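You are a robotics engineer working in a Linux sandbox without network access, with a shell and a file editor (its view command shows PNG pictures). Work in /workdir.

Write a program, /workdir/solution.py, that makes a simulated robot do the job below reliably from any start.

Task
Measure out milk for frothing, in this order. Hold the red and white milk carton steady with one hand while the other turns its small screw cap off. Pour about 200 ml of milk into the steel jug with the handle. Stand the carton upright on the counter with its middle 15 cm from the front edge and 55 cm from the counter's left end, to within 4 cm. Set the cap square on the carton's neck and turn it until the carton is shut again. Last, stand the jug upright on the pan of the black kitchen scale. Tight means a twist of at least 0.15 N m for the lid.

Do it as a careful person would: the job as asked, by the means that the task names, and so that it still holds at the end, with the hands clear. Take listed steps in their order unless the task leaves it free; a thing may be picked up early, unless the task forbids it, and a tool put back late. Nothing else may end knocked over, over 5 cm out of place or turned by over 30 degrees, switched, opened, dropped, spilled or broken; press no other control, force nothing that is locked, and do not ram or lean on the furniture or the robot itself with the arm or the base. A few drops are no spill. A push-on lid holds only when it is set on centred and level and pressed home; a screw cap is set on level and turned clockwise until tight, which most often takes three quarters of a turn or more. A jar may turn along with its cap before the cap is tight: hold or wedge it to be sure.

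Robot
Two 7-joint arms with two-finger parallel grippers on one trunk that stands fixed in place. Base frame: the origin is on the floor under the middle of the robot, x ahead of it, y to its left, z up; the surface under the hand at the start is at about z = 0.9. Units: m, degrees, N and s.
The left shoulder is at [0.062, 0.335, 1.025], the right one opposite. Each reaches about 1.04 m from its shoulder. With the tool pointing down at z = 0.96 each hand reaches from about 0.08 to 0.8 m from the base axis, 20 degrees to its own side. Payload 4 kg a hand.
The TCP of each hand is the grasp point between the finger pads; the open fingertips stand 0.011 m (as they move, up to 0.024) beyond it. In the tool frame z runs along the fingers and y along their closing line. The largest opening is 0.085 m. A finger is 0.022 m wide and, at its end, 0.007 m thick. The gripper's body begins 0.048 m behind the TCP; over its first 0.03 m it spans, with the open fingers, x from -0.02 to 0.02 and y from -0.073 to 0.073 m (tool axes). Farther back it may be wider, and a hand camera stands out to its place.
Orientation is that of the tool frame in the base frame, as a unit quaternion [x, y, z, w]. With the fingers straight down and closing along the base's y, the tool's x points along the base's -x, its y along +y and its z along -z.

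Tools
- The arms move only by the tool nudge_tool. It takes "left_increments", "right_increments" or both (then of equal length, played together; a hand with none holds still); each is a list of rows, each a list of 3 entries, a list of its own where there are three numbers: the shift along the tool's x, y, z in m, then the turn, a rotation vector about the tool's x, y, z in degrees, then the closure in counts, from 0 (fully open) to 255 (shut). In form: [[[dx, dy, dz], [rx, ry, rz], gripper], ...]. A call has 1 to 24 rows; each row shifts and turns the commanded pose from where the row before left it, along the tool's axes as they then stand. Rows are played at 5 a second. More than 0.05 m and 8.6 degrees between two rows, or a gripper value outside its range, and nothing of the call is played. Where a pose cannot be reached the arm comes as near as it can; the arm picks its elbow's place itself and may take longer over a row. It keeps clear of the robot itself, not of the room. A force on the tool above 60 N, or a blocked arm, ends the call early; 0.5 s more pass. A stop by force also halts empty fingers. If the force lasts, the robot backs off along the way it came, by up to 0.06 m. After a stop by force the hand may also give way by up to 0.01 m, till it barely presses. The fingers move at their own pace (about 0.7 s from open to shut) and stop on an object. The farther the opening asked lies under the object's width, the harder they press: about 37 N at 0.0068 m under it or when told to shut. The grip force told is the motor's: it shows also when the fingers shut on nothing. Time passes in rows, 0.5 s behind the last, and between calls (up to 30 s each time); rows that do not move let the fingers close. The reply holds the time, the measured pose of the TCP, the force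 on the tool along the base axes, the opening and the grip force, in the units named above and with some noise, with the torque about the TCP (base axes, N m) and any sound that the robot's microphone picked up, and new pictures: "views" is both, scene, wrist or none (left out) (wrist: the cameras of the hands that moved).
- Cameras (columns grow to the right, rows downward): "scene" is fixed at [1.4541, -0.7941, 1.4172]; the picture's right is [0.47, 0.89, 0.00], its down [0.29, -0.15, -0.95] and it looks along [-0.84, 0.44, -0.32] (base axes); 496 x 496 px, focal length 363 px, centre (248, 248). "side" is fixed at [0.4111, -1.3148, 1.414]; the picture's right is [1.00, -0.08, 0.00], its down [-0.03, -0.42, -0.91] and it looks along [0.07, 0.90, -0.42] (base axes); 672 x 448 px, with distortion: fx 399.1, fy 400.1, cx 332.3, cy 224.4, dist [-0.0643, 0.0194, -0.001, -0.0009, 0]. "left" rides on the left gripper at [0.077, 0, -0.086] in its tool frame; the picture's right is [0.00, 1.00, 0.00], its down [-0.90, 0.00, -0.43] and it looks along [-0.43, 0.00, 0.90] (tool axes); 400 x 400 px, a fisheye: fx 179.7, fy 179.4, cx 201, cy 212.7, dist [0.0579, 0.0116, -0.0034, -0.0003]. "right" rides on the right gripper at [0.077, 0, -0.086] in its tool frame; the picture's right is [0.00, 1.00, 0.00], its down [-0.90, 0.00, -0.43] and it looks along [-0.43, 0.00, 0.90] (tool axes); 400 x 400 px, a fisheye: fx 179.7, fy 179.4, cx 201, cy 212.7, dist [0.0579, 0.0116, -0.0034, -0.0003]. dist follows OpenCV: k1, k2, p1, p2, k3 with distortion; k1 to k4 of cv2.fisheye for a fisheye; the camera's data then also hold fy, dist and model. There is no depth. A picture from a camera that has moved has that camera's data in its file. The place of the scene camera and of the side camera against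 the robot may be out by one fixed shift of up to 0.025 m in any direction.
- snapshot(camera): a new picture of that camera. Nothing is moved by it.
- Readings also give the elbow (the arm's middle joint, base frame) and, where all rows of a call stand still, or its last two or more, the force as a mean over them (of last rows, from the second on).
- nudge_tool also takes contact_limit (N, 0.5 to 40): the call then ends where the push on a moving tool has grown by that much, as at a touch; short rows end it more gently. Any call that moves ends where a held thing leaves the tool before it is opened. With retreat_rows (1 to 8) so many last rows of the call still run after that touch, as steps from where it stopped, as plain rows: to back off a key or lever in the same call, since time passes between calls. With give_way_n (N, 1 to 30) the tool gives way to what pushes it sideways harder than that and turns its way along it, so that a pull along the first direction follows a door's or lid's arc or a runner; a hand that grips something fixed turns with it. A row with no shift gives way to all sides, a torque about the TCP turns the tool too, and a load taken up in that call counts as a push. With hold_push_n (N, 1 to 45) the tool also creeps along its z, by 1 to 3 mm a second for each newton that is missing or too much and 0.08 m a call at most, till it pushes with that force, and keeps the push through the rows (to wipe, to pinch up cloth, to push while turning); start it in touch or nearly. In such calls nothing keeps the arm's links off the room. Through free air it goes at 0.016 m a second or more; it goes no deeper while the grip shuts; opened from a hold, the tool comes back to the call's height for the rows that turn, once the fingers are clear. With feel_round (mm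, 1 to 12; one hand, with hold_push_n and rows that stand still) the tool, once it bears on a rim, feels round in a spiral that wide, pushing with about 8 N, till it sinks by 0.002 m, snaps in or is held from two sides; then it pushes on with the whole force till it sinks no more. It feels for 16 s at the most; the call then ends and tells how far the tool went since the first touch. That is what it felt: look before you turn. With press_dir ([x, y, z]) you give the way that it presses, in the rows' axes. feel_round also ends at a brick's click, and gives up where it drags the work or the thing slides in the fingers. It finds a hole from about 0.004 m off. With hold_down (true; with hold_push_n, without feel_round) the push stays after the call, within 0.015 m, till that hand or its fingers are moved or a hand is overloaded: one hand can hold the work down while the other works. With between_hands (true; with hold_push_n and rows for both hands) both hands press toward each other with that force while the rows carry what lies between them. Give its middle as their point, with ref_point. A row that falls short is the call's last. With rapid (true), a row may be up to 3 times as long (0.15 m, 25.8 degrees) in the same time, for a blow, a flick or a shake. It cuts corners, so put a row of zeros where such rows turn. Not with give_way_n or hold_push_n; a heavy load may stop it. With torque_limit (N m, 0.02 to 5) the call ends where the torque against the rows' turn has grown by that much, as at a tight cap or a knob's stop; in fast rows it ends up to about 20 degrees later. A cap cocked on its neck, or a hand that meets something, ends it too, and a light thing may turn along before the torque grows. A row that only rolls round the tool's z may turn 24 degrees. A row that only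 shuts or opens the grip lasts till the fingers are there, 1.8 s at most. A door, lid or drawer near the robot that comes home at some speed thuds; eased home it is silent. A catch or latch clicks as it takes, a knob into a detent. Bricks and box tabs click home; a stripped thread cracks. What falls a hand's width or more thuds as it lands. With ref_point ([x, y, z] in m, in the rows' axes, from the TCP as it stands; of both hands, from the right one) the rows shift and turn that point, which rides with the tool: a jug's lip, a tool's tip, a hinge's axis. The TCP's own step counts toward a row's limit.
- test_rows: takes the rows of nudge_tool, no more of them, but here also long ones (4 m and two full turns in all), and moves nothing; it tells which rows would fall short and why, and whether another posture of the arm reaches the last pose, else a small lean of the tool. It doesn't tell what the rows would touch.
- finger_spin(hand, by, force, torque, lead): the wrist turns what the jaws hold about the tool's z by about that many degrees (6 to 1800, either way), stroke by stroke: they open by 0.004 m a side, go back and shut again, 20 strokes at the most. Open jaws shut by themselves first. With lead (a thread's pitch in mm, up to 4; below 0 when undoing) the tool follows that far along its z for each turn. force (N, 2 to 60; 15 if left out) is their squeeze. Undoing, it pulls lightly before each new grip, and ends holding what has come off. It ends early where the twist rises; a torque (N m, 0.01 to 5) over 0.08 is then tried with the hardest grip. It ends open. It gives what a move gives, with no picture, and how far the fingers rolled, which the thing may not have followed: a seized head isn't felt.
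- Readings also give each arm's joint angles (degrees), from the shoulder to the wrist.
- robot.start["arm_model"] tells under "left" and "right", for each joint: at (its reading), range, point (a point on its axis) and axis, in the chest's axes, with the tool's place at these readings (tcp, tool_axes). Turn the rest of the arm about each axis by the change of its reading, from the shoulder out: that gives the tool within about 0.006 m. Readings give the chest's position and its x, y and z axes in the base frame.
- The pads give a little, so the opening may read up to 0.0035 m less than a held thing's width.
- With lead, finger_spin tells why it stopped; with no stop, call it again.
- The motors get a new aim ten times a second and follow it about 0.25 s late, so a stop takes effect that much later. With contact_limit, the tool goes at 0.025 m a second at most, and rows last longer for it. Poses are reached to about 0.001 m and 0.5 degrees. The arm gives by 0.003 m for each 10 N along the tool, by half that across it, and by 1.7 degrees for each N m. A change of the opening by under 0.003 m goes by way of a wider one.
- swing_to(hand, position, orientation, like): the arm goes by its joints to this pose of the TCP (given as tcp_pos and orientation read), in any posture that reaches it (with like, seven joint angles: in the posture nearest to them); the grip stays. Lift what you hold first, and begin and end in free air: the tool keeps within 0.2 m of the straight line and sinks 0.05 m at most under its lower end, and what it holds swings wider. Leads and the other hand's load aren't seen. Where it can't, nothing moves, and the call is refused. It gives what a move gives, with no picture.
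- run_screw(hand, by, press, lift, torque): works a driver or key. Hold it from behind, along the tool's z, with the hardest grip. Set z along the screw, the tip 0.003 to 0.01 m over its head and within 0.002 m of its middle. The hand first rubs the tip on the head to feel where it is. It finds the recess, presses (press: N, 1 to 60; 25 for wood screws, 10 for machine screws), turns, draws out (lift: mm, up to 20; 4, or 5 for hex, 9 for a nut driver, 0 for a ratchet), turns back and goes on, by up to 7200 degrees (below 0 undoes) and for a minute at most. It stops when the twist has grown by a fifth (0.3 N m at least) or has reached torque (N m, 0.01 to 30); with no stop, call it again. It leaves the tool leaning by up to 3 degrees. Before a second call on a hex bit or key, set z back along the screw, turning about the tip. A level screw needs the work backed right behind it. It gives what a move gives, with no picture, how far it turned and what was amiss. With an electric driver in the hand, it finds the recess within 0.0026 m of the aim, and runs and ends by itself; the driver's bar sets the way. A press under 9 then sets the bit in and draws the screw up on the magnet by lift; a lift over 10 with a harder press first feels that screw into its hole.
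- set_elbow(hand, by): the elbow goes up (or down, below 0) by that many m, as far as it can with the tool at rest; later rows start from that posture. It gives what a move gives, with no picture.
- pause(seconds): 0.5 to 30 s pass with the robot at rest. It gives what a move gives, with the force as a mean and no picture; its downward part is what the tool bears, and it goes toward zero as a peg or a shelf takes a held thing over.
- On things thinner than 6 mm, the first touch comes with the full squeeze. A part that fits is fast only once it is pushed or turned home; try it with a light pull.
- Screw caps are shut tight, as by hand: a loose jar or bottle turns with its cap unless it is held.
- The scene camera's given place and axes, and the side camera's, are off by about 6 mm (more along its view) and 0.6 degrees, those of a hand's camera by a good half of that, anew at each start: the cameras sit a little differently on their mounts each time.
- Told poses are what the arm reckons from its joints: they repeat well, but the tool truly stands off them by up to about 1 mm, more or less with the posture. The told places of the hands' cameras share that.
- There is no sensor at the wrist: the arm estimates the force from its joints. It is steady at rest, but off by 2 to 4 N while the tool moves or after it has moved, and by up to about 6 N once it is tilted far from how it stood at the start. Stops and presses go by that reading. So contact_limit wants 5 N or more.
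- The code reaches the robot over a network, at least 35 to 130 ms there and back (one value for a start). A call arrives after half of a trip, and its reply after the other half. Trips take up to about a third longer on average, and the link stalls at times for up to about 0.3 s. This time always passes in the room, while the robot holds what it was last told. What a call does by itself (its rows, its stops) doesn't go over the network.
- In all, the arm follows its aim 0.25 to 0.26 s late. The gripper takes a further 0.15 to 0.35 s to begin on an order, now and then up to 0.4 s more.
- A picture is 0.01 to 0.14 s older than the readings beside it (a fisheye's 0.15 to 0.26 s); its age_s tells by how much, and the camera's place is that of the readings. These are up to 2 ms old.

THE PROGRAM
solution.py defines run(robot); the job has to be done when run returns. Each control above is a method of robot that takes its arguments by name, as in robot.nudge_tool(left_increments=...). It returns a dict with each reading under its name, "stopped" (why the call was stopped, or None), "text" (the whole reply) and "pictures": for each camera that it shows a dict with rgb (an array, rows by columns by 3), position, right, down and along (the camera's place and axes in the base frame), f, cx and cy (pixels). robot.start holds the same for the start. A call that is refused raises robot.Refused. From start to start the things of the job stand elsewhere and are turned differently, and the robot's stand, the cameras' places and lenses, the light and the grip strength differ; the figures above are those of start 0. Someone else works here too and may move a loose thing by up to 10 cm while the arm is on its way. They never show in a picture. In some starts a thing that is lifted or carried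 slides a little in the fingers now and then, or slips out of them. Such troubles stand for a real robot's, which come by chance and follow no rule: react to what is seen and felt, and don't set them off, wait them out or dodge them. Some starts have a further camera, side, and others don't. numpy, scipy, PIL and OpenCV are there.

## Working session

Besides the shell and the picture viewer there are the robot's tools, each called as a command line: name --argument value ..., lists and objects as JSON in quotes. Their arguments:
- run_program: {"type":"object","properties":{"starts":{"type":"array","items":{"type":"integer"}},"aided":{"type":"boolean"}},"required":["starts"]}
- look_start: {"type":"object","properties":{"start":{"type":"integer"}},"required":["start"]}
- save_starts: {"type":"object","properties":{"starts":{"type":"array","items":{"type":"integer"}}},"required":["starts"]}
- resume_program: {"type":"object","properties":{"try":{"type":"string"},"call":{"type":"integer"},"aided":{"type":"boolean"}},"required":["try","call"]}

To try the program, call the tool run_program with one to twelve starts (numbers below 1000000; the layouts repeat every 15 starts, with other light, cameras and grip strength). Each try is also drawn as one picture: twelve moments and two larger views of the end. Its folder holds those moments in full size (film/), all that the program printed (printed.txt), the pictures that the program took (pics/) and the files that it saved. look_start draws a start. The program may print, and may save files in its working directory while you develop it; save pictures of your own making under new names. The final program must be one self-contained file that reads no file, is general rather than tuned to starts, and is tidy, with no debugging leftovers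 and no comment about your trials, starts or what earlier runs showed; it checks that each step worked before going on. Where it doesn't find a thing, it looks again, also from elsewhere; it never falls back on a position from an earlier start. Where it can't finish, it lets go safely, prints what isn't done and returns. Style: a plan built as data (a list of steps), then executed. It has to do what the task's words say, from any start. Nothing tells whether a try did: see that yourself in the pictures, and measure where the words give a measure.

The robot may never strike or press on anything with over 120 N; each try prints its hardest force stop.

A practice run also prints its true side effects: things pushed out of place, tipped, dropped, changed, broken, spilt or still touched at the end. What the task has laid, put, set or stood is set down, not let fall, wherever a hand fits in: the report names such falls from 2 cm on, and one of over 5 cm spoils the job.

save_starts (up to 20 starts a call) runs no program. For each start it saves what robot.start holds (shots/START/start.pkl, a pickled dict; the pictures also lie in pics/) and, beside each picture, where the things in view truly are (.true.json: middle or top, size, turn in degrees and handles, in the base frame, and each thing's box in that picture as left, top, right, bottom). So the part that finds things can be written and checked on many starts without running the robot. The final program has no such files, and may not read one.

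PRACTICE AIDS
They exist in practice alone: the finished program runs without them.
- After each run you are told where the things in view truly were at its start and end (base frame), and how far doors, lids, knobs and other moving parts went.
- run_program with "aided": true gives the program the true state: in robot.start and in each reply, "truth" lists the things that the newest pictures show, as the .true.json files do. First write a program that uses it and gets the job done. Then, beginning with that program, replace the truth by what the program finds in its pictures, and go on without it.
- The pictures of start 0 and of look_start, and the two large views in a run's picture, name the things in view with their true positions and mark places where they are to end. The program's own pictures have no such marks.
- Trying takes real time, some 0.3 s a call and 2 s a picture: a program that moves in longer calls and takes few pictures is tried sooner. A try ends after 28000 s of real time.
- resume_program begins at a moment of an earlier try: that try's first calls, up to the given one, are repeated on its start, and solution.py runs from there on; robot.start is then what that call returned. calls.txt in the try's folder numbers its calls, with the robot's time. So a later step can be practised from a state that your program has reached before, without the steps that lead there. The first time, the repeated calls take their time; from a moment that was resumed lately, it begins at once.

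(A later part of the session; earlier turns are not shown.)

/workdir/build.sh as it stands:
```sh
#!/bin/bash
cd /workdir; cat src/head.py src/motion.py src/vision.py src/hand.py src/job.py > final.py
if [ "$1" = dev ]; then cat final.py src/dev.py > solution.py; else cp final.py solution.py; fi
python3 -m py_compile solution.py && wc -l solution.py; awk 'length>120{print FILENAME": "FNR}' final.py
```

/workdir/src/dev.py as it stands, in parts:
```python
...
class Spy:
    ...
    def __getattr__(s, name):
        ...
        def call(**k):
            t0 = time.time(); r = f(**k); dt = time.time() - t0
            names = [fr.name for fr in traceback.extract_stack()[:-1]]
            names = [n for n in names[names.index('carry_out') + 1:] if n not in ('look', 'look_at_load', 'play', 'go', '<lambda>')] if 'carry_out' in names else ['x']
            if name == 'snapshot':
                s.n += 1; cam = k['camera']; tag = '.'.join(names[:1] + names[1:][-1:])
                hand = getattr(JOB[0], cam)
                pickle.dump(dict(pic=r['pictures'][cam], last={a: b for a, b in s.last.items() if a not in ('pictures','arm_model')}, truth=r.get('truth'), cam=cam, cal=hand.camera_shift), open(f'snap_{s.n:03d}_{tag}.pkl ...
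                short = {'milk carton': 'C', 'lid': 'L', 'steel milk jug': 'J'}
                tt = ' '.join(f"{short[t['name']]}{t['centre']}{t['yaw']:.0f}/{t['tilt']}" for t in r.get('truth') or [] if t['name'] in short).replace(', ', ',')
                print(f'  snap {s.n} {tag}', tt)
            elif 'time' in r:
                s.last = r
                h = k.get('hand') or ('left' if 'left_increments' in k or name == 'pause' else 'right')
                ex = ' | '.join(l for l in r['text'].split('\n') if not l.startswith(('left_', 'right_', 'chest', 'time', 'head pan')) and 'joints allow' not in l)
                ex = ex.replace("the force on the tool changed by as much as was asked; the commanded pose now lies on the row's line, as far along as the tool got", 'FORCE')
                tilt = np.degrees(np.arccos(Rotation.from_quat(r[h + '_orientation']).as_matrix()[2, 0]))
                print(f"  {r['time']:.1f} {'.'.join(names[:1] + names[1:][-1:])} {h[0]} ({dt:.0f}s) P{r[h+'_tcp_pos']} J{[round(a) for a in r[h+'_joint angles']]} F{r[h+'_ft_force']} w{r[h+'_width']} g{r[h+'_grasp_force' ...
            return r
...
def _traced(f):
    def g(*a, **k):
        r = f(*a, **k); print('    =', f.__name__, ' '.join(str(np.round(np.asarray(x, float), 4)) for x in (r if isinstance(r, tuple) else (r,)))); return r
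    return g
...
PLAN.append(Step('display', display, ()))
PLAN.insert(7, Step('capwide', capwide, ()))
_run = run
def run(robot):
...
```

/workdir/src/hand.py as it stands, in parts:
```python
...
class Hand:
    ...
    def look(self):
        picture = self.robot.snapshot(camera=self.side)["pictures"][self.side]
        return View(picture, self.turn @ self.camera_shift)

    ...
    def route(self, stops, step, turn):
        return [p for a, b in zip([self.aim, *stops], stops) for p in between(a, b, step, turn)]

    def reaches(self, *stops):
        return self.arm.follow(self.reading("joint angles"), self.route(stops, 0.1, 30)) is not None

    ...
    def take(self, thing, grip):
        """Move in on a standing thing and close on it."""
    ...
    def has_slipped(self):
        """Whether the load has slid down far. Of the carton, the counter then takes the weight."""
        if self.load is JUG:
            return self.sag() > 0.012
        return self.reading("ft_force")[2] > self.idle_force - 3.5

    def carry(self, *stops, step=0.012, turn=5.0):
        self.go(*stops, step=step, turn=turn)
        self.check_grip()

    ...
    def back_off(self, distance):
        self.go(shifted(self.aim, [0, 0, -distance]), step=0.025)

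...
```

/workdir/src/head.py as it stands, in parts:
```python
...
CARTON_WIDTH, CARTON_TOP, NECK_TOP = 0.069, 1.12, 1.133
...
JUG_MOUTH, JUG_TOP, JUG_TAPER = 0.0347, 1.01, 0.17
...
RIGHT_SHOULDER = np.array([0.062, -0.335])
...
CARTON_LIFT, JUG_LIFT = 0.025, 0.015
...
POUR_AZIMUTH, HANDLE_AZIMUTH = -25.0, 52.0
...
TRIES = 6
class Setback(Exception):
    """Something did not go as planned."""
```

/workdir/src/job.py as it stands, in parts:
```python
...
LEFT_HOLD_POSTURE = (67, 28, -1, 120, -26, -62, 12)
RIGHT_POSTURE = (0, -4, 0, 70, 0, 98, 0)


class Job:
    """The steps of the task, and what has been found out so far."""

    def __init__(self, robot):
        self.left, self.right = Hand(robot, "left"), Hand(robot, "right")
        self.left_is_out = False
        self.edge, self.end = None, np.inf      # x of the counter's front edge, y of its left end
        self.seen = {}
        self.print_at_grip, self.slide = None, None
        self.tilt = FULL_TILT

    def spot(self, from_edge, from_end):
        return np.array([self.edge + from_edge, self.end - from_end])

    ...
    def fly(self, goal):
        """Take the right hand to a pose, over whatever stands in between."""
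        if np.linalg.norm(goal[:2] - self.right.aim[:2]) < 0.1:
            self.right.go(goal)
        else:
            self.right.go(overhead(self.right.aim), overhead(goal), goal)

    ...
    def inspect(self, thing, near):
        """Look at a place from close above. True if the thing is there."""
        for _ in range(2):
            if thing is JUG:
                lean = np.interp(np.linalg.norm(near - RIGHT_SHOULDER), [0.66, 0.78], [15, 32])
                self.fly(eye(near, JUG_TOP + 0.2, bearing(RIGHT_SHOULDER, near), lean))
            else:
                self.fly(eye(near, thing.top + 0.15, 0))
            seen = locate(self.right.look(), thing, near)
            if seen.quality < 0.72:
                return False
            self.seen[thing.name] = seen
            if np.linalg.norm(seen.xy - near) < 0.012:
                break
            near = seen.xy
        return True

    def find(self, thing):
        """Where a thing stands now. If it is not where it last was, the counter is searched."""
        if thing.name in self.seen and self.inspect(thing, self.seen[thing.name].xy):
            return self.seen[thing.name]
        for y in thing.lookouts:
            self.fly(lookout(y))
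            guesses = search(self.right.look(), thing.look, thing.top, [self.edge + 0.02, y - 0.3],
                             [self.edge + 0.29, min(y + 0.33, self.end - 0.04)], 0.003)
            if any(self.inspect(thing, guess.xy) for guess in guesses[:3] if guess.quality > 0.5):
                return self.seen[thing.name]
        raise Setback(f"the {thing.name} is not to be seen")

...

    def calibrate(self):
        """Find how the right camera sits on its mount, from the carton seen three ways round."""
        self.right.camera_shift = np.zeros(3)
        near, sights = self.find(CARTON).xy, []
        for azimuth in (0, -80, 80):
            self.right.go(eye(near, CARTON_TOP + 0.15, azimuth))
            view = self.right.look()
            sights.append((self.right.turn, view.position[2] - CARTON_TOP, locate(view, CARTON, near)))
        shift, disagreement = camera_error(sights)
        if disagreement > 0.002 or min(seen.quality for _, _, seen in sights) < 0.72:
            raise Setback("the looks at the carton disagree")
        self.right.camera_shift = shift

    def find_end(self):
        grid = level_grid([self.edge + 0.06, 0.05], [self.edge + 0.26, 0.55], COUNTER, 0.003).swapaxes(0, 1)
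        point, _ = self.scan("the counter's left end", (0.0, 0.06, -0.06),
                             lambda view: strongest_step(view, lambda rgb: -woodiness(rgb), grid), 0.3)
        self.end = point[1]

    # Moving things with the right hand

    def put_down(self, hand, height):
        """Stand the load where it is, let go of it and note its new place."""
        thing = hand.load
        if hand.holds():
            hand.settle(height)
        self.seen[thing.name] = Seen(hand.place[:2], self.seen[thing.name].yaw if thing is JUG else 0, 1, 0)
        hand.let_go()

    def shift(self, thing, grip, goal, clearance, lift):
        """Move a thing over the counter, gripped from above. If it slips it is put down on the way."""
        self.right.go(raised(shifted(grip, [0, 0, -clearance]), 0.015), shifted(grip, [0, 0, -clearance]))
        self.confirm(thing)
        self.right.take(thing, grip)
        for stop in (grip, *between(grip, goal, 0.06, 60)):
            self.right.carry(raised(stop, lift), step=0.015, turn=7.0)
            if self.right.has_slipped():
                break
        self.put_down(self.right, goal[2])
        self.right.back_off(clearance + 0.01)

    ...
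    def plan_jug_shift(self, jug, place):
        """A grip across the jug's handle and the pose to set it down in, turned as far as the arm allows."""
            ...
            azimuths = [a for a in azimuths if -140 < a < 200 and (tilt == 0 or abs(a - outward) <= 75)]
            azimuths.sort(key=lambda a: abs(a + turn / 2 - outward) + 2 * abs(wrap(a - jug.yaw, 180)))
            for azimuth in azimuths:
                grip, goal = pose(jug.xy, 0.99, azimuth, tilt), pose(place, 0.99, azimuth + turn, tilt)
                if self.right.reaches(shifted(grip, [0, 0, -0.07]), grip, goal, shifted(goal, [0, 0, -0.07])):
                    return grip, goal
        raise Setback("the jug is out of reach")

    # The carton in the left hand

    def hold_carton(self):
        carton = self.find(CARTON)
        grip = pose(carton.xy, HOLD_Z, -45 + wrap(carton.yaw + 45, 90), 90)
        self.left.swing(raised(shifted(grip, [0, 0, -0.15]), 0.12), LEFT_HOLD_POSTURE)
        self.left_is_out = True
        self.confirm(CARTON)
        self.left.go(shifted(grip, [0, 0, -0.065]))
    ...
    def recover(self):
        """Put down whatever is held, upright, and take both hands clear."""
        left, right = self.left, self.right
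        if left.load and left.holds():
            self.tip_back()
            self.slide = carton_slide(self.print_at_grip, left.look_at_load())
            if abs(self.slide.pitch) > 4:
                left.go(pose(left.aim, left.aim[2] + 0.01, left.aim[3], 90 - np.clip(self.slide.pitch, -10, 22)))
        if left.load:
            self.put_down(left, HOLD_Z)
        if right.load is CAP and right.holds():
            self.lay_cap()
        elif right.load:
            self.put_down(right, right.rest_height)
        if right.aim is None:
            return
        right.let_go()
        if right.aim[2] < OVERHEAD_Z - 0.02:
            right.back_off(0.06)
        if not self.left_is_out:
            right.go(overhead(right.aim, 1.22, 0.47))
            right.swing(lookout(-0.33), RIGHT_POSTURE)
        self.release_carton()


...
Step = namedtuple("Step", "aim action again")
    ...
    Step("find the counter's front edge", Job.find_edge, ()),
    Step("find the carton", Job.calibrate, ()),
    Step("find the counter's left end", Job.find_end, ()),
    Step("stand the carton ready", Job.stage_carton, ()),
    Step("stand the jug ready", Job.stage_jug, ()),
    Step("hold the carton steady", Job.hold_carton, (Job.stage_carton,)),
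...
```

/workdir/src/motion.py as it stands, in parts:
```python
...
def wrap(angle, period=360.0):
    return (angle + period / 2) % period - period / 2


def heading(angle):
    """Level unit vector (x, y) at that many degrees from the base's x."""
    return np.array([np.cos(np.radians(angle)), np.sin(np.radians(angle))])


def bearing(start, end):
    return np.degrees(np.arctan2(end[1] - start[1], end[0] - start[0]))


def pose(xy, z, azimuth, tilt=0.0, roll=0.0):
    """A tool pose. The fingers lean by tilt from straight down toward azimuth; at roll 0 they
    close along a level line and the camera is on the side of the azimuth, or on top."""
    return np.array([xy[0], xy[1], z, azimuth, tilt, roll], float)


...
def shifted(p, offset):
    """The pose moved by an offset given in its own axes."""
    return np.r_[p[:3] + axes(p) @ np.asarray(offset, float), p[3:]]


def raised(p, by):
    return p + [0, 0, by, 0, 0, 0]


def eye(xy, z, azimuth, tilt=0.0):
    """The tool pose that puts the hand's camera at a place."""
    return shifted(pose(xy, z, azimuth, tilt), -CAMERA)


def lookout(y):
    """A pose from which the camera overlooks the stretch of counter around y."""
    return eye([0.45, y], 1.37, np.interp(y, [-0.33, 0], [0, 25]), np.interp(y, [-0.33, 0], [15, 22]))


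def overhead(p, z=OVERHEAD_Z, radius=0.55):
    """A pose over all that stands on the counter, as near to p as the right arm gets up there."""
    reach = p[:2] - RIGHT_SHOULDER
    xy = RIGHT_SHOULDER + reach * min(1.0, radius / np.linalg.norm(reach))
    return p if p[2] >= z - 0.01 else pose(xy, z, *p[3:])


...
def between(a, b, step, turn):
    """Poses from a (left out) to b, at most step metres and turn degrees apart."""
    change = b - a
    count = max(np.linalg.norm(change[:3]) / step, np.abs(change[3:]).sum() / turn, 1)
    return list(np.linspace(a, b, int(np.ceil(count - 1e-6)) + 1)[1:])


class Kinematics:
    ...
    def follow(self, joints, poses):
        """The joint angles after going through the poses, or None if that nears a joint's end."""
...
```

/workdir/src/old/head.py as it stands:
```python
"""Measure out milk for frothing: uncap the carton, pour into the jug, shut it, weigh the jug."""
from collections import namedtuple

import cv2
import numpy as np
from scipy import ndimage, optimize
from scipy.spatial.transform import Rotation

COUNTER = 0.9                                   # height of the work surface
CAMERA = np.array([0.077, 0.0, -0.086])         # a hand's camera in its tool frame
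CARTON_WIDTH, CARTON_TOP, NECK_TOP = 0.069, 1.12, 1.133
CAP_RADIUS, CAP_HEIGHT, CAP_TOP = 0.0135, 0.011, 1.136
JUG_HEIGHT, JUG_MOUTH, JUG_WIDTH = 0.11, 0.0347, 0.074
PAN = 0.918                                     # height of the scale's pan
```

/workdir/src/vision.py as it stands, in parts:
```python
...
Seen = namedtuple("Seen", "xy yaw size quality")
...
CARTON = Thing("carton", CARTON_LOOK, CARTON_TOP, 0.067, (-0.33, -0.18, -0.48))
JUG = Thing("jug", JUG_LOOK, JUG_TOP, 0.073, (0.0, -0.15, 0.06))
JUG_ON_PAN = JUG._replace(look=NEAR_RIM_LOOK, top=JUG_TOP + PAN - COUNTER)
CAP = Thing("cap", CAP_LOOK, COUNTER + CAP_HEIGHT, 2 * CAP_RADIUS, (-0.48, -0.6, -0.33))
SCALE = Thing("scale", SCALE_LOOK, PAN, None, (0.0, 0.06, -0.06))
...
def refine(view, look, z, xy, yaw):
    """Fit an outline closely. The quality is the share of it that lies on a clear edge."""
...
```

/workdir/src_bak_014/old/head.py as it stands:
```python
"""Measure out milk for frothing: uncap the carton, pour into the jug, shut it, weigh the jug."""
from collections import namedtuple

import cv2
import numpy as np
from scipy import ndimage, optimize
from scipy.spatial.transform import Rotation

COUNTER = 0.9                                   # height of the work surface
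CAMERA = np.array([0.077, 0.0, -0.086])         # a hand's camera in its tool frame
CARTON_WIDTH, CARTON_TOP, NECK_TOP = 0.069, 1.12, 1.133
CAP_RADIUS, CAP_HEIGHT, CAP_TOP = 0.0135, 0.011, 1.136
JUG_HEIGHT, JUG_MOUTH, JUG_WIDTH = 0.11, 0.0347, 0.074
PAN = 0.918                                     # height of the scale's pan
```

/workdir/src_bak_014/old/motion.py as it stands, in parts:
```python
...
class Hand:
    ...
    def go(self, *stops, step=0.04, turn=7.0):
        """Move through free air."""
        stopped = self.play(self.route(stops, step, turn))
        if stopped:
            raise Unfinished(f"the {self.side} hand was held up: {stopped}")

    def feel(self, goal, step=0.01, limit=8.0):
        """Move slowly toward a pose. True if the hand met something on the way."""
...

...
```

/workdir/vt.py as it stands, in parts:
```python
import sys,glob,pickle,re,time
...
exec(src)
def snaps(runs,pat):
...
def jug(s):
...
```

View /workdir/v/a.png

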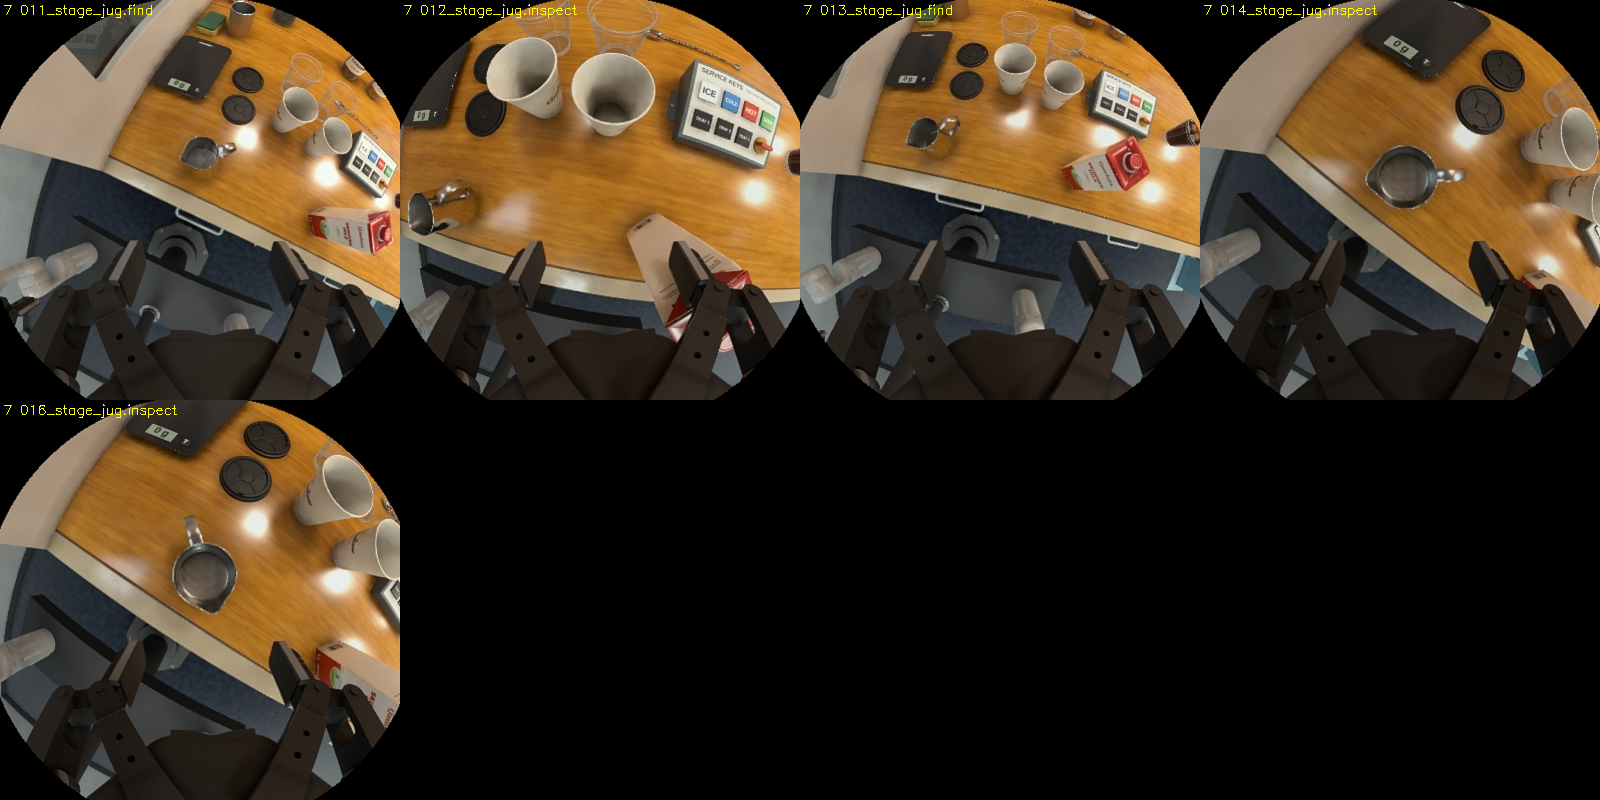

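```bash
cd /workdir && python3 - <<'EOF'
def sub(path, old, new):
    s=open(path).read(); assert s.count(old)==1, (path, old)
    open(path,'w').write(s.replace(old,new))
J='src/job.py'
sub(J,'''            if any(self.inspect(thing, guess.xy) for guess in guesses[:3] if guess.quality > 0.5):
''','''            places = [guess.xy for guess in guesses if guess.quality > 0.5 and self.has_room(thing, guess.xy)]
            if any(self.inspect(thing, place) for place in places[:3]):
''')
sub(J,'''    def find(self, thing):''','''    def has_room(self, thing, xy):
        """The jug is sought left of the carton and the cap right of it, where the hand has room."""
        if thing is CARTON:
            return True
        offset = xy[1] - self.seen[CARTON.name].xy[1]
        return offset > 0.13 if thing is JUG else offset < -0.13

    def find(self, thing):''')
sub('src/vision.py','(-0.48, -0.6, -0.33))','(-0.48, -0.6))')
sub('src/dev.py','''PLAN.insert(7, Step('capwide', capwide, ()))
''','''_ws = Job.watch_slide
def watch_slide(self):
    _ws(self)
    if self.left.aim[5] < -20:
        last = self.seen['jug']; r = refine(self.right.look(), JUG.look, JUG.top, last.xy, last.yaw)
        print('    = pourjug', round(self.left.aim[5]), round(r.quality, 2), np.round((r.xy - last.xy) * 1000, 1))
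Job.watch_slide = watch_slide
_cf = Job.confirm
def confirm(self, thing, *a, **k):
    global refine
    keep = refine; refine = _traced(keep)
    try: _cf(self, thing, *a, **k)
    finally: refine = keep
Job.confirm = confirm
''')
sub('src/dev.py',"np.arccos(Rotation.from_quat(r[h + '_orientation']).as_matrix()[2, 0])","np.arccos(min(1, Rotation.from_quat(r[h + '_orientation']).as_matrix()[2, 0]))")
EOF
./build.sh dev; cat > t20.py <<'EOF'
# recover's rise from jug grips, and transits
from vt import *
st=pickle.load(open('shots/0/start.pkl','rb'))
class Rb: start=st
job=Job(Rb); R=job.right
n=bad=0; rng=np.random.default_rng(0)
for i in range(120):
    e,w=rng.choice([.35,.4]),rng.choice([.25,.3,.35]); job.edge,job.end=e,w
    xy=job.spot(rng.uniform(.05,.25),rng.uniform(.1,.42)); jg=Seen(xy,rng.uniform(-180,180),1,1)
    lean=np.interp(np.linalg.norm(xy-RIGHT_SHOULDER),[.66,.78],[15,32]); c=eye(xy,1.21,bearing(RIGHT_SHOULDER,xy),lean)
    R.aim=lookout(-.33); q=R.arm.follow(RIGHT_POSTURE,[R.aim]+R.route([lookout(0),overhead(c),c],.1,30))
    if q is None: print('inspect fails',xy); continue
    R.aim=c; R.reply=dict(st); R.reply['right_joint angles']=q
    try: g,goal=job.plan_jug_shift(jg,np.array([.525,w-.32]))
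    except Setback: print('no plan',xy.round(2),round(jg.yaw)); continue
    for stops in ([shifted(g,[0,0,-.06]),shifted(g,[0,0,-.12])],[shifted(g,[0,0,-.06]),g,goal,shifted(goal,[0,0,-.06])]):
        n+=1
        if R.arm.follow(q,R.route([*stops,overhead(stops[-1],1.22,.47)],.1,30)) is None: bad+=1; print('rise fails',xy.round(2),g[3:].round(),len(stops), R.arm.follow(q,R.route(stops,.1,30)) is None)
print(n,bad)
EOF
python3 t20.py
```

```text
1028 solution.py
rise fails [0.5  0.19] [ 6. 20.  0.] 4 False
rise fails [ 0.64 -0.06] [1. 0. 0.] 2 True
rise fails [0.41 0.02] [-117.    0.    0.] 4 False
rise fails [ 0.48 -0.12] [173.   0.   0.] 2 False
rise fails [0.53 0.03] [-40.   0.   0.] 4 False
rise fails [ 0.59 -0.02] [-68.   0.   0.] 2 True
rise fails [ 0.59 -0.02] [-68.   0.   0.] 4 False
rise fails [ 0.58 -0.1 ] [-51.   0.   0.] 4 False
rise fails [0.51 0.01] [-58.   0.   0.] 4 False
rise fails [ 0.57 -0.1 ] [-94.   0.   0.] 4 False
rise fails [0.46 0.14] [-112.    0.    0.] 2 True
rise fails [0.46 0.14] [-112.    0.    0.] 4 False
rise fails [0.58 0.09] [ 4. 20.  0.] 4 False
rise fails [ 0.42 -0.  ] [154.   0.   0.] 2 False
rise fails [ 0.65 -0.1 ] [-14.   0.   0.] 2 True
rise fails [0.55 0.08] [103.   0.   0.] 2 True
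rise fails [0.55 0.08] [103.   0.   0.] 4 False
rise fails [ 0.55 -0.03] [156.   0.   0.] 2 False
rise fails [ 0.55 -0.15] [168.   0.   0.] 2 False
rise fails [ 0.59 -0.13] [116.   0.   0.] 2 False
rise fails [ 0.45 -0.06] [152.   0.   0.] 2 False
rise fails [0.56 0.01] [155.   0.   0.] 2 False
rise fails [0.45 0.01] [5. 0. 0.] 4 False
rise fails [ 0.54 -0.11] [22.  0.  0.] 4 False
rise fails [ 0.5  -0.13] [-99.   0.   0.] 4 False
rise fails [ 0.46 -0.04] [19.  0.  0.] 4 False
rise fails [0.56 0.16] [-17.  20.   0.] 2 True
rise fails [ 0.53 -0.06] [-47.   0.   0.] 4 False
rise fails [ 0.52 -0.07] [-128.    0.    0.] 4 False
no plan [0.62 0.2 ] -49
rise fails [0.53 0.06] [73.  0.  0.] 2 True
rise fails [0.53 0.06] [73.  0.  0.] 4 False
rise fails [0.49 0.04] [172.   0.   0.] 2 False
rise fails [0.51 0.16] [117.  20.   0.] 2 True
rise fails [0.55 0.14] [-2. 20.  0.] 4 False
rise fails [ 0.49 -0.13] [112.   0.   0.] 2 False
rise fails [ 0.59 -0.05] [89.  0.  0.] 2 False
rise fails [0.43 0.12] [148.   0.   0.] 2 False
rise fails [0.43 0.12] [148.   0.   0.] 4 False
rise fails [ 0.47 -0.11] [26.  0.  0.] 4 False
rise fails [ 0.49 -0.07] [-110.    0.    0.] 4 False
rise fails [0.6  0.14] [-26.  35.   0.] 2 True
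rise fails [ 0.54 -0.04] [96.  0.  0.] 2 False
rise fails [0.53 0.09] [-121.    0.    0.] 2 True
rise fails [0.53 0.09] [-121.    0.    0.] 4 False
rise fails [0.46 0.02] [-14.   0.   0.] 4 False
rise fails [ 0.56 -0.01] [176.   0.   0.] 2 False
rise fails [ 0.64 -0.11] [-7.  0.  0.] 2 True
rise fails [ 0.64 -0.11] [-7.  0.  0.] 4 False
rise fails [0.57 0.04] [149.   0.   0.] 2 True
rise fails [0.62 0.03] [-38.  20.   0.] 2 True
rise fails [0.61 0.09] [-28.  20.   0.] 2 True
rise fails [0.42 0.02] [104.   0.   0.] 2 False
rise fails [ 0.51 -0.  ] [-99.   0.   0.] 4 False
rise fails [ 0.45 -0.04] [127.   0.   0.] 2 False
rise fails [ 0.54 -0.11] [173.   0.   0.] 2 False
rise fails [ 0.48 -0.06] [171.   0.   0.] 2 False
rise fails [ 0.55 -0.09] [-9.  0.  0.] 4 False
rise fails [0.49 0.06] [31.  0.  0.] 4 False
rise fails [ 0.64 -0.07] [117.   0.   0.] 2 True
rise fails [0.57 0.24] [76. 20.  0.] 2 True
rise fails [0.52 0.2 ] [-14.  20.   0.] 2 True
rise fails [0.54 0.06] [46.  0.  0.] 2 True
rise fails [ 0.47 -0.1 ] [-108.    0.    0.] 4 False
rise fails [0.4  0.15] [138.   0.   0.] 2 False
rise fails [0.4  0.15] [138.   0.   0.] 4 False
rise fails [ 0.54 -0.08] [53.  0.  0.] 2 False
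rise fails [0.46 0.12] [27.  0.  0.] 4 False
rise fails [ 0.65 -0.1 ] [-125.    0.    0.] 2 True
rise fails [ 0.65 -0.1 ] [-125.    0.    0.] 4 False
rise fails [0.54 0.16] [88. 20.  0.] 4 False
rise fails [0.58 0.14] [72. 20.  0.] 4 False
rise fails [0.57 0.1 ] [78. 20.  0.] 4 False
rise fails [ 0.4  -0.04] [-111.    0.    0.] 4 False
rise fails [0.47 0.11] [-38.   0.   0.] 4 False
rise fails [ 0.6  -0.06] [81.  0.  0.] 2 False
rise fails [ 0.6  -0.06] [81.  0.  0.] 4 False
rise fails [ 0.47 -0.02] [-26.   0.   0.] 4 False
rise fails [ 0.49 -0.15] [-121.    0.    0.] 4 False
rise fails [ 0.59 -0.02] [93.  0.  0.] 2 True
rise fails [ 0.63 -0.01] [64. 20.  0.] 4 False
rise fails [0.47 0.11] [-37.   0.   0.] 4 False
rise fails [0.64 0.12] [27. 20.  0.] 4 False
rise fails [0.65 0.07] [105.  35.   0.] 2 True
rise fails [ 0.52 -0.16] [78.  0.  0.] 2 False
rise fails [ 0.56 -0.06] [121.   0.   0.] 2 False
rise fails [0.58 0.05] [-52.   0.   0.] 2 True
rise fails [0.58 0.05] [-52.   0.   0.] 4 False
rise fails [ 0.45 -0.05] [-119.    0.    0.] 4 False
rise fails [ 0.51 -0.02] [94.  0.  0.] 2 False
rise fails [0.57 0.02] [41.  0.  0.] 2 True
rise fails [0.57 0.02] [41.  0.  0.] 4 False
rise fails [0.57 0.02] [7. 0. 0.] 2 True
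rise fails [0.57 0.02] [7. 0. 0.] 4 False
rise fails [0.51 0.13] [70.  0.  0.] 2 True
rise fails [0.51 0.13] [70.  0.  0.] 4 False
rise fails [ 0.49 -0.06] [62.  0.  0.] 2 False
rise fails [0.57 0.04] [-9.  0.  0.] 2 True
rise fails [0.57 0.04] [-9.  0.  0.] 4 False
rise fails [ 0.48 -0.08] [124.   0.   0.] 2 False
rise fails [0.47 0.07] [23.  0.  0.] 4 False
rise fails [0.48 0.2 ] [122.  20.   0.] 2 True
rise fails [0.53 0.16] [75. 20.  0.] 4 False
238 102
```

```bash
cd /workdir && cat > t20.py <<'EOF'
from vt import *
st=pickle.load(open('shots/0/start.pkl','rb'))
class Rb: start=st
job=Job(Rb); R=job.right
print(R.arm.low,R.arm.high)
for z in (1.19,1.22):
    for r in (.3,.35,.4,.45,.5,.55):
        out=[]
        for b in (0,30,50):
            R.aim=lookout(-.33); q=R.arm.follow(RIGHT_POSTURE,[R.aim]+R.route([pose(RIGHT_SHOULDER+r*heading(b),z,0)],.1,30))
            out.append(None if q is None else q.round().astype(int).tolist())
        print(z,r,out)
EOF
python3 t20.py
```

```text
[-175. -126. -175.    2. -175. -117. -175.] [175. 126. 175. 145. 175. 117. 175.]
1.19 0.3 [[-1, -1, 1, 81, 0, 100, 1], [11, -1, -17, 81, 0, 100, -28], [18, -1, -30, 81, -1, 100, -48]]
1.19 0.35 [[0, 6, 1, 74, 0, 100, 1], [14, 6, -17, 74, 2, 100, -31], [23, 7, -30, 74, 3, 100, -53]]
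1.19 0.4 [[0, 13, 1, 65, 0, 102, 1], [17, 13, -17, 65, 4, 102, -33], [29, 14, -29, 65, 7, 102, -56]]
1.19 0.45 [[0, 21, 1, 55, 0, 105, 1], [20, 21, -17, 55, 6, 105, -34], [34, 22, -28, 55, 11, 105, -57]]
1.19 0.5 [[0, 29, 2, 40, -1, 110, 1], [23, 30, -16, 41, 8, 110, -34], [39, 31, -26, 41, 14, 110, -57]]
1.19 0.55 [None, None, None]
1.22 0.3 [[0, 0, 1, 75, 0, 105, 1], [12, 0, -17, 75, 0, 105, -29], [19, 0, -30, 74, 0, 105, -49]]
1.22 0.35 [[0, 7, 1, 67, 0, 106, 1], [15, 7, -17, 67, 2, 106, -31], [25, 8, -30, 67, 4, 106, -53]]
1.22 0.4 [[0, 14, 1, 58, 0, 108, 1], [18, 15, -17, 58, 4, 108, -33], [30, 16, -29, 58, 8, 108, -56]]
1.22 0.45 [[0, 22, 1, 46, -1, 111, 1], [21, 23, -16, 47, 7, 111, -34], [36, 24, -28, 47, 11, 112, -57]]
1.22 0.5 [None, None, None]
1.22 0.55 [None, None, None]
```

```bash
cd /workdir && python3 - <<'EOF'
def sub(path, old, new):
    s=open(path).read(); assert s.count(old)==1, (path, old)
    open(path,'w').write(s.replace(old,new))
J='src/job.py'; M='src/motion.py'
sub(M,'radius=0.55','radius=0.525')
sub(J,'overhead(right.aim, 1.22, 0.47)','overhead(right.aim, 1.22, 0.42)')
sub(J,'''            right.back_off(0.06)
        if not self.left_is_out:''','''            right.feel(shifted(right.aim, [0, 0, -0.06]), 0.02, 20)
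        if not self.left_is_out:''')
sub(J,'''RIGHT_POSTURE = (0, -4, 0, 70, 0, 98, 0)
''','''RIGHT_POSTURE = (0, -4, 0, 70, 0, 98, 0)

# Gripping from above: the TCP's height, how far back the fingers are clear, how high to lift,
# the turn after which the grip repeats, and by how much it may be askew.
TopGrip = namedtuple("TopGrip", "z clearance lift period skews")
TOP_GRIPS = {CARTON.name: TopGrip(1.094, 0.08, CARTON_LIFT, 90, (0,)),
             JUG.name: TopGrip(0.99, 0.06, JUG_LIFT, 180, (0, 14, -14, 25, -25))}
''')
sub(J,'''            if thing is JUG:
                lean = np.interp(np.linalg.norm(near - RIGHT_SHOULDER), [0.66, 0.78], [15, 32])
                self.fly(eye(near, JUG_TOP + 0.2, bearing(RIGHT_SHOULDER, near), lean))
            else:
''','''            distance, outward = np.linalg.norm(near - RIGHT_SHOULDER), bearing(RIGHT_SHOULDER, near)
            if thing is JUG:
                self.fly(eye(near, JUG_TOP + 0.2, outward, np.interp(distance, [0.66, 0.78], [15, 32])))
            elif thing is CARTON and distance > 0.58:
                self.fly(eye(near, CARTON_TOP + 0.16, outward, 25))
            else:
''')
sub(J,'''        near, sights = self.find(CARTON).xy, []
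''','''        if np.linalg.norm(self.find(CARTON).xy - RIGHT_SHOULDER) > 0.52:
            self.stage_carton()
        near, sights = self.seen[CARTON.name].xy, []
''')
s=open(J).read()
a=s.index('    def find_end(self):'); b=s.index('    # Moving things with the right hand'); fe=s[a:b]; s=s[:a]+s[b:]
a=s.index('    def calibrate(self):'); s=s[:a]+fe+s[a:]
a=s.index('    def shift(self, thing'); b=s.index('    # The carton in the left hand')
s=s[:a]+'''    def plan_shift(self, thing, place, yaw):
        """A grip from above and the pose to set down in, turned as far toward yaw as the arm allows."""
        seen, style = self.seen[thing.name], TOP_GRIPS[thing.name]
        outward, back = bearing(RIGHT_SHOULDER, seen.xy), [0, 0, -style.clearance - 0.015]
        for tilt, share in itertools.product((0, 20, 35), (1, 0.5, 0)):
            turn = share * wrap(yaw - seen.yaw, thing.look.period)
            azimuths = [seen.yaw + skew + part for skew in style.skews for part in range(-360, 361, style.period)]
            azimuths = [a for a in azimuths if -140 < a < 200 and (tilt == 0 or abs(a - outward) <= 75)]
            azimuths.sort(key=lambda a: abs(a + turn / 2 - outward) + 2 * abs(wrap(a - seen.yaw, style.period)))
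            for azimuth in azimuths:
                grip, goal = pose(seen.xy, style.z, azimuth, tilt), pose(place, style.z, azimuth + turn, tilt)
                if self.right.reaches(shifted(grip, back), grip, goal, shifted(goal, back)):
                    return grip, goal
        raise Setback(f"the {thing.name} is out of reach")

    def shift(self, thing, place, yaw):
        """Move a thing over the counter, gripped from above. If it slips it is put down on the way."""
        style, (grip, goal) = TOP_GRIPS[thing.name], self.plan_shift(thing, place, yaw)
        above = shifted(grip, [0, 0, -style.clearance])
        self.right.go(raised(above, 0.015), above)
        self.confirm(thing)
        self.right.take(thing, grip)
        for stop in (grip, *between(grip, goal, 0.06, 60)):
            self.right.carry(raised(stop, style.lift), step=0.015, turn=7.0)
            if self.right.has_slipped():
                break
        self.put_down(self.right, style.z)
        self.right.back_off(style.clearance + 0.01)

    def stage_carton(self):
        """Stand the carton where the left hand can take it: clear of the jug, one side toward that hand."""
        for _ in range(TRIES):
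            carton = self.find(CARTON)
            off = np.abs([*(carton.xy - self.spot(0.15, 0.595)), wrap(carton.yaw - 45, 90)])
            if all(off < [0.025, 0.055, 10]):
                return
            self.shift(CARTON, self.spot(0.14, 0.63), 45)
        raise Setback("the carton does not stay where it is put")

    def stage_jug(self):
        """Stand the jug where the left hand can pour into it, its handle pointing away."""
        place = np.array([0.525, self.end - 0.32])
        for _ in range(TRIES):
            jug = self.find(JUG)
            if np.linalg.norm(jug.xy - place) < 0.015 and abs(wrap(jug.yaw - HANDLE_AZIMUTH)) < 12:
                return
            self.shift(JUG, place, HANDLE_AZIMUTH)
        raise Setback("the jug does not stay where it is put")

'''+s[b:]
open(J,'w').write(s)
sub(J,'''    Step("find the carton", Job.calibrate, ()),
    Step("find the counter's left end", Job.find_end, ()),
''','''    Step("find the counter's left end", Job.find_end, ()),
    Step("find the carton", Job.calibrate, ()),
''')
sub(J,'self.edge, self.end = None, np.inf      # x','self.edge, self.end = None, None    # x')
EOF
./build.sh dev; cat > t20.py <<'EOF'
from vt import *
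st=pickle.load(open('shots/0/start.pkl','rb'))
class Rb: start=st
job=Job(Rb); R=job.right
rng=np.random.default_rng(0)
for th in (CARTON,JUG):
  n=bad=0; tilts=[]
  for i in range(120):
    e,w=rng.choice([.35,.4]),rng.choice([.25,.3,.35]); job.edge,job.end=e,w
    if th is JUG: xy=job.spot(rng.uniform(.04,.25),rng.uniform(.1,.42)); place,yaw=np.array([.525,w-.32]),52
    else: xy=job.spot(rng.uniform(.04,.25),rng.uniform(.42,.8)); place,yaw=job.spot(.14,.63),45
    job.seen[th.name]=Seen(xy,wrap(rng.uniform(-180,180),th.look.period),1,1)
    d,o=np.linalg.norm(xy-RIGHT_SHOULDER),bearing(RIGHT_SHOULDER,xy)
    c=eye(xy,1.21,o,np.interp(d,[.66,.78],[15,32])) if th is JUG else eye(xy,1.28,o,25) if d>.58 else eye(xy,1.27,0)
    R.aim=lookout(-.33); q=R.arm.follow(RIGHT_POSTURE,[R.aim]+R.route([lookout(0),lookout(0 if th is JUG else -.33),overhead(c),c],.1,30))
    if q is None: print('inspect fails',xy); continue
    R.aim=c; R.reply=dict(st); R.reply['right_joint angles']=q
    try: g,goal=job.plan_shift(th,place,yaw)
    except Setback: print('no plan',xy.round(2)); continue
    b=[0,0,-TOP_GRIPS[th.name].clearance]; tilts.append(int(g[4]))
    for stops in ([raised(shifted(g,b),.015),shifted(g,b)],[shifted(g,b),g,goal,shifted(goal,b)]):
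        n+=1
        if R.arm.follow(q,R.route([*stops,overhead(stops[-1],1.22,.42)],.1,30)) is None: bad+=1; print('rise fails',xy.round(2),g[3:].round(),len(stops), R.arm.follow(q,R.route(stops,.1,30)) is None)
  print(th.name,n,bad,np.unique(tilts,return_counts=True))
EOF
python3 t20.py
```

```text
1040 solution.py
carton 240 0 (array([ 0, 20]), array([88, 32]))
rise fails [0.58 0.17] [-10.  20.   0.] 2 True
rise fails [0.58 0.17] [-10.  20.   0.] 4 False
rise fails [0.6  0.04] [66. 20.  0.] 4 False
rise fails [0.63 0.06] [-34.  20.   0.] 2 True
rise fails [0.63 0.15] [54. 20.  0.] 4 False
rise fails [0.55 0.2 ] [67. 20.  0.] 4 False
rise fails [0.57 0.21] [89. 20.  0.] 2 True
rise fails [0.56 0.12] [-31.  20.   0.] 4 False
rise fails [0.62 0.06] [-28.  20.   0.] 4 False
jug 240 9 (array([ 0, 20]), array([87, 33]))
```

```bash
cd /workdir && python3 - <<'EOF'
def sub(path, old, new):
    s=open(path).read(); assert s.count(old)==1, (path, old)
    open(path,'w').write(s.replace(old,new))
sub('src/job.py','''        above = shifted(grip, [0, 0, -style.clearance])
        self.right.go(raised(above, 0.015), above)
''','''        self.right.go(*[shifted(grip, [0, 0, -style.clearance - extra]) for extra in (0.015, 0)])
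''')
EOF
./build.sh dev
```

```text
1039 solution.py
```

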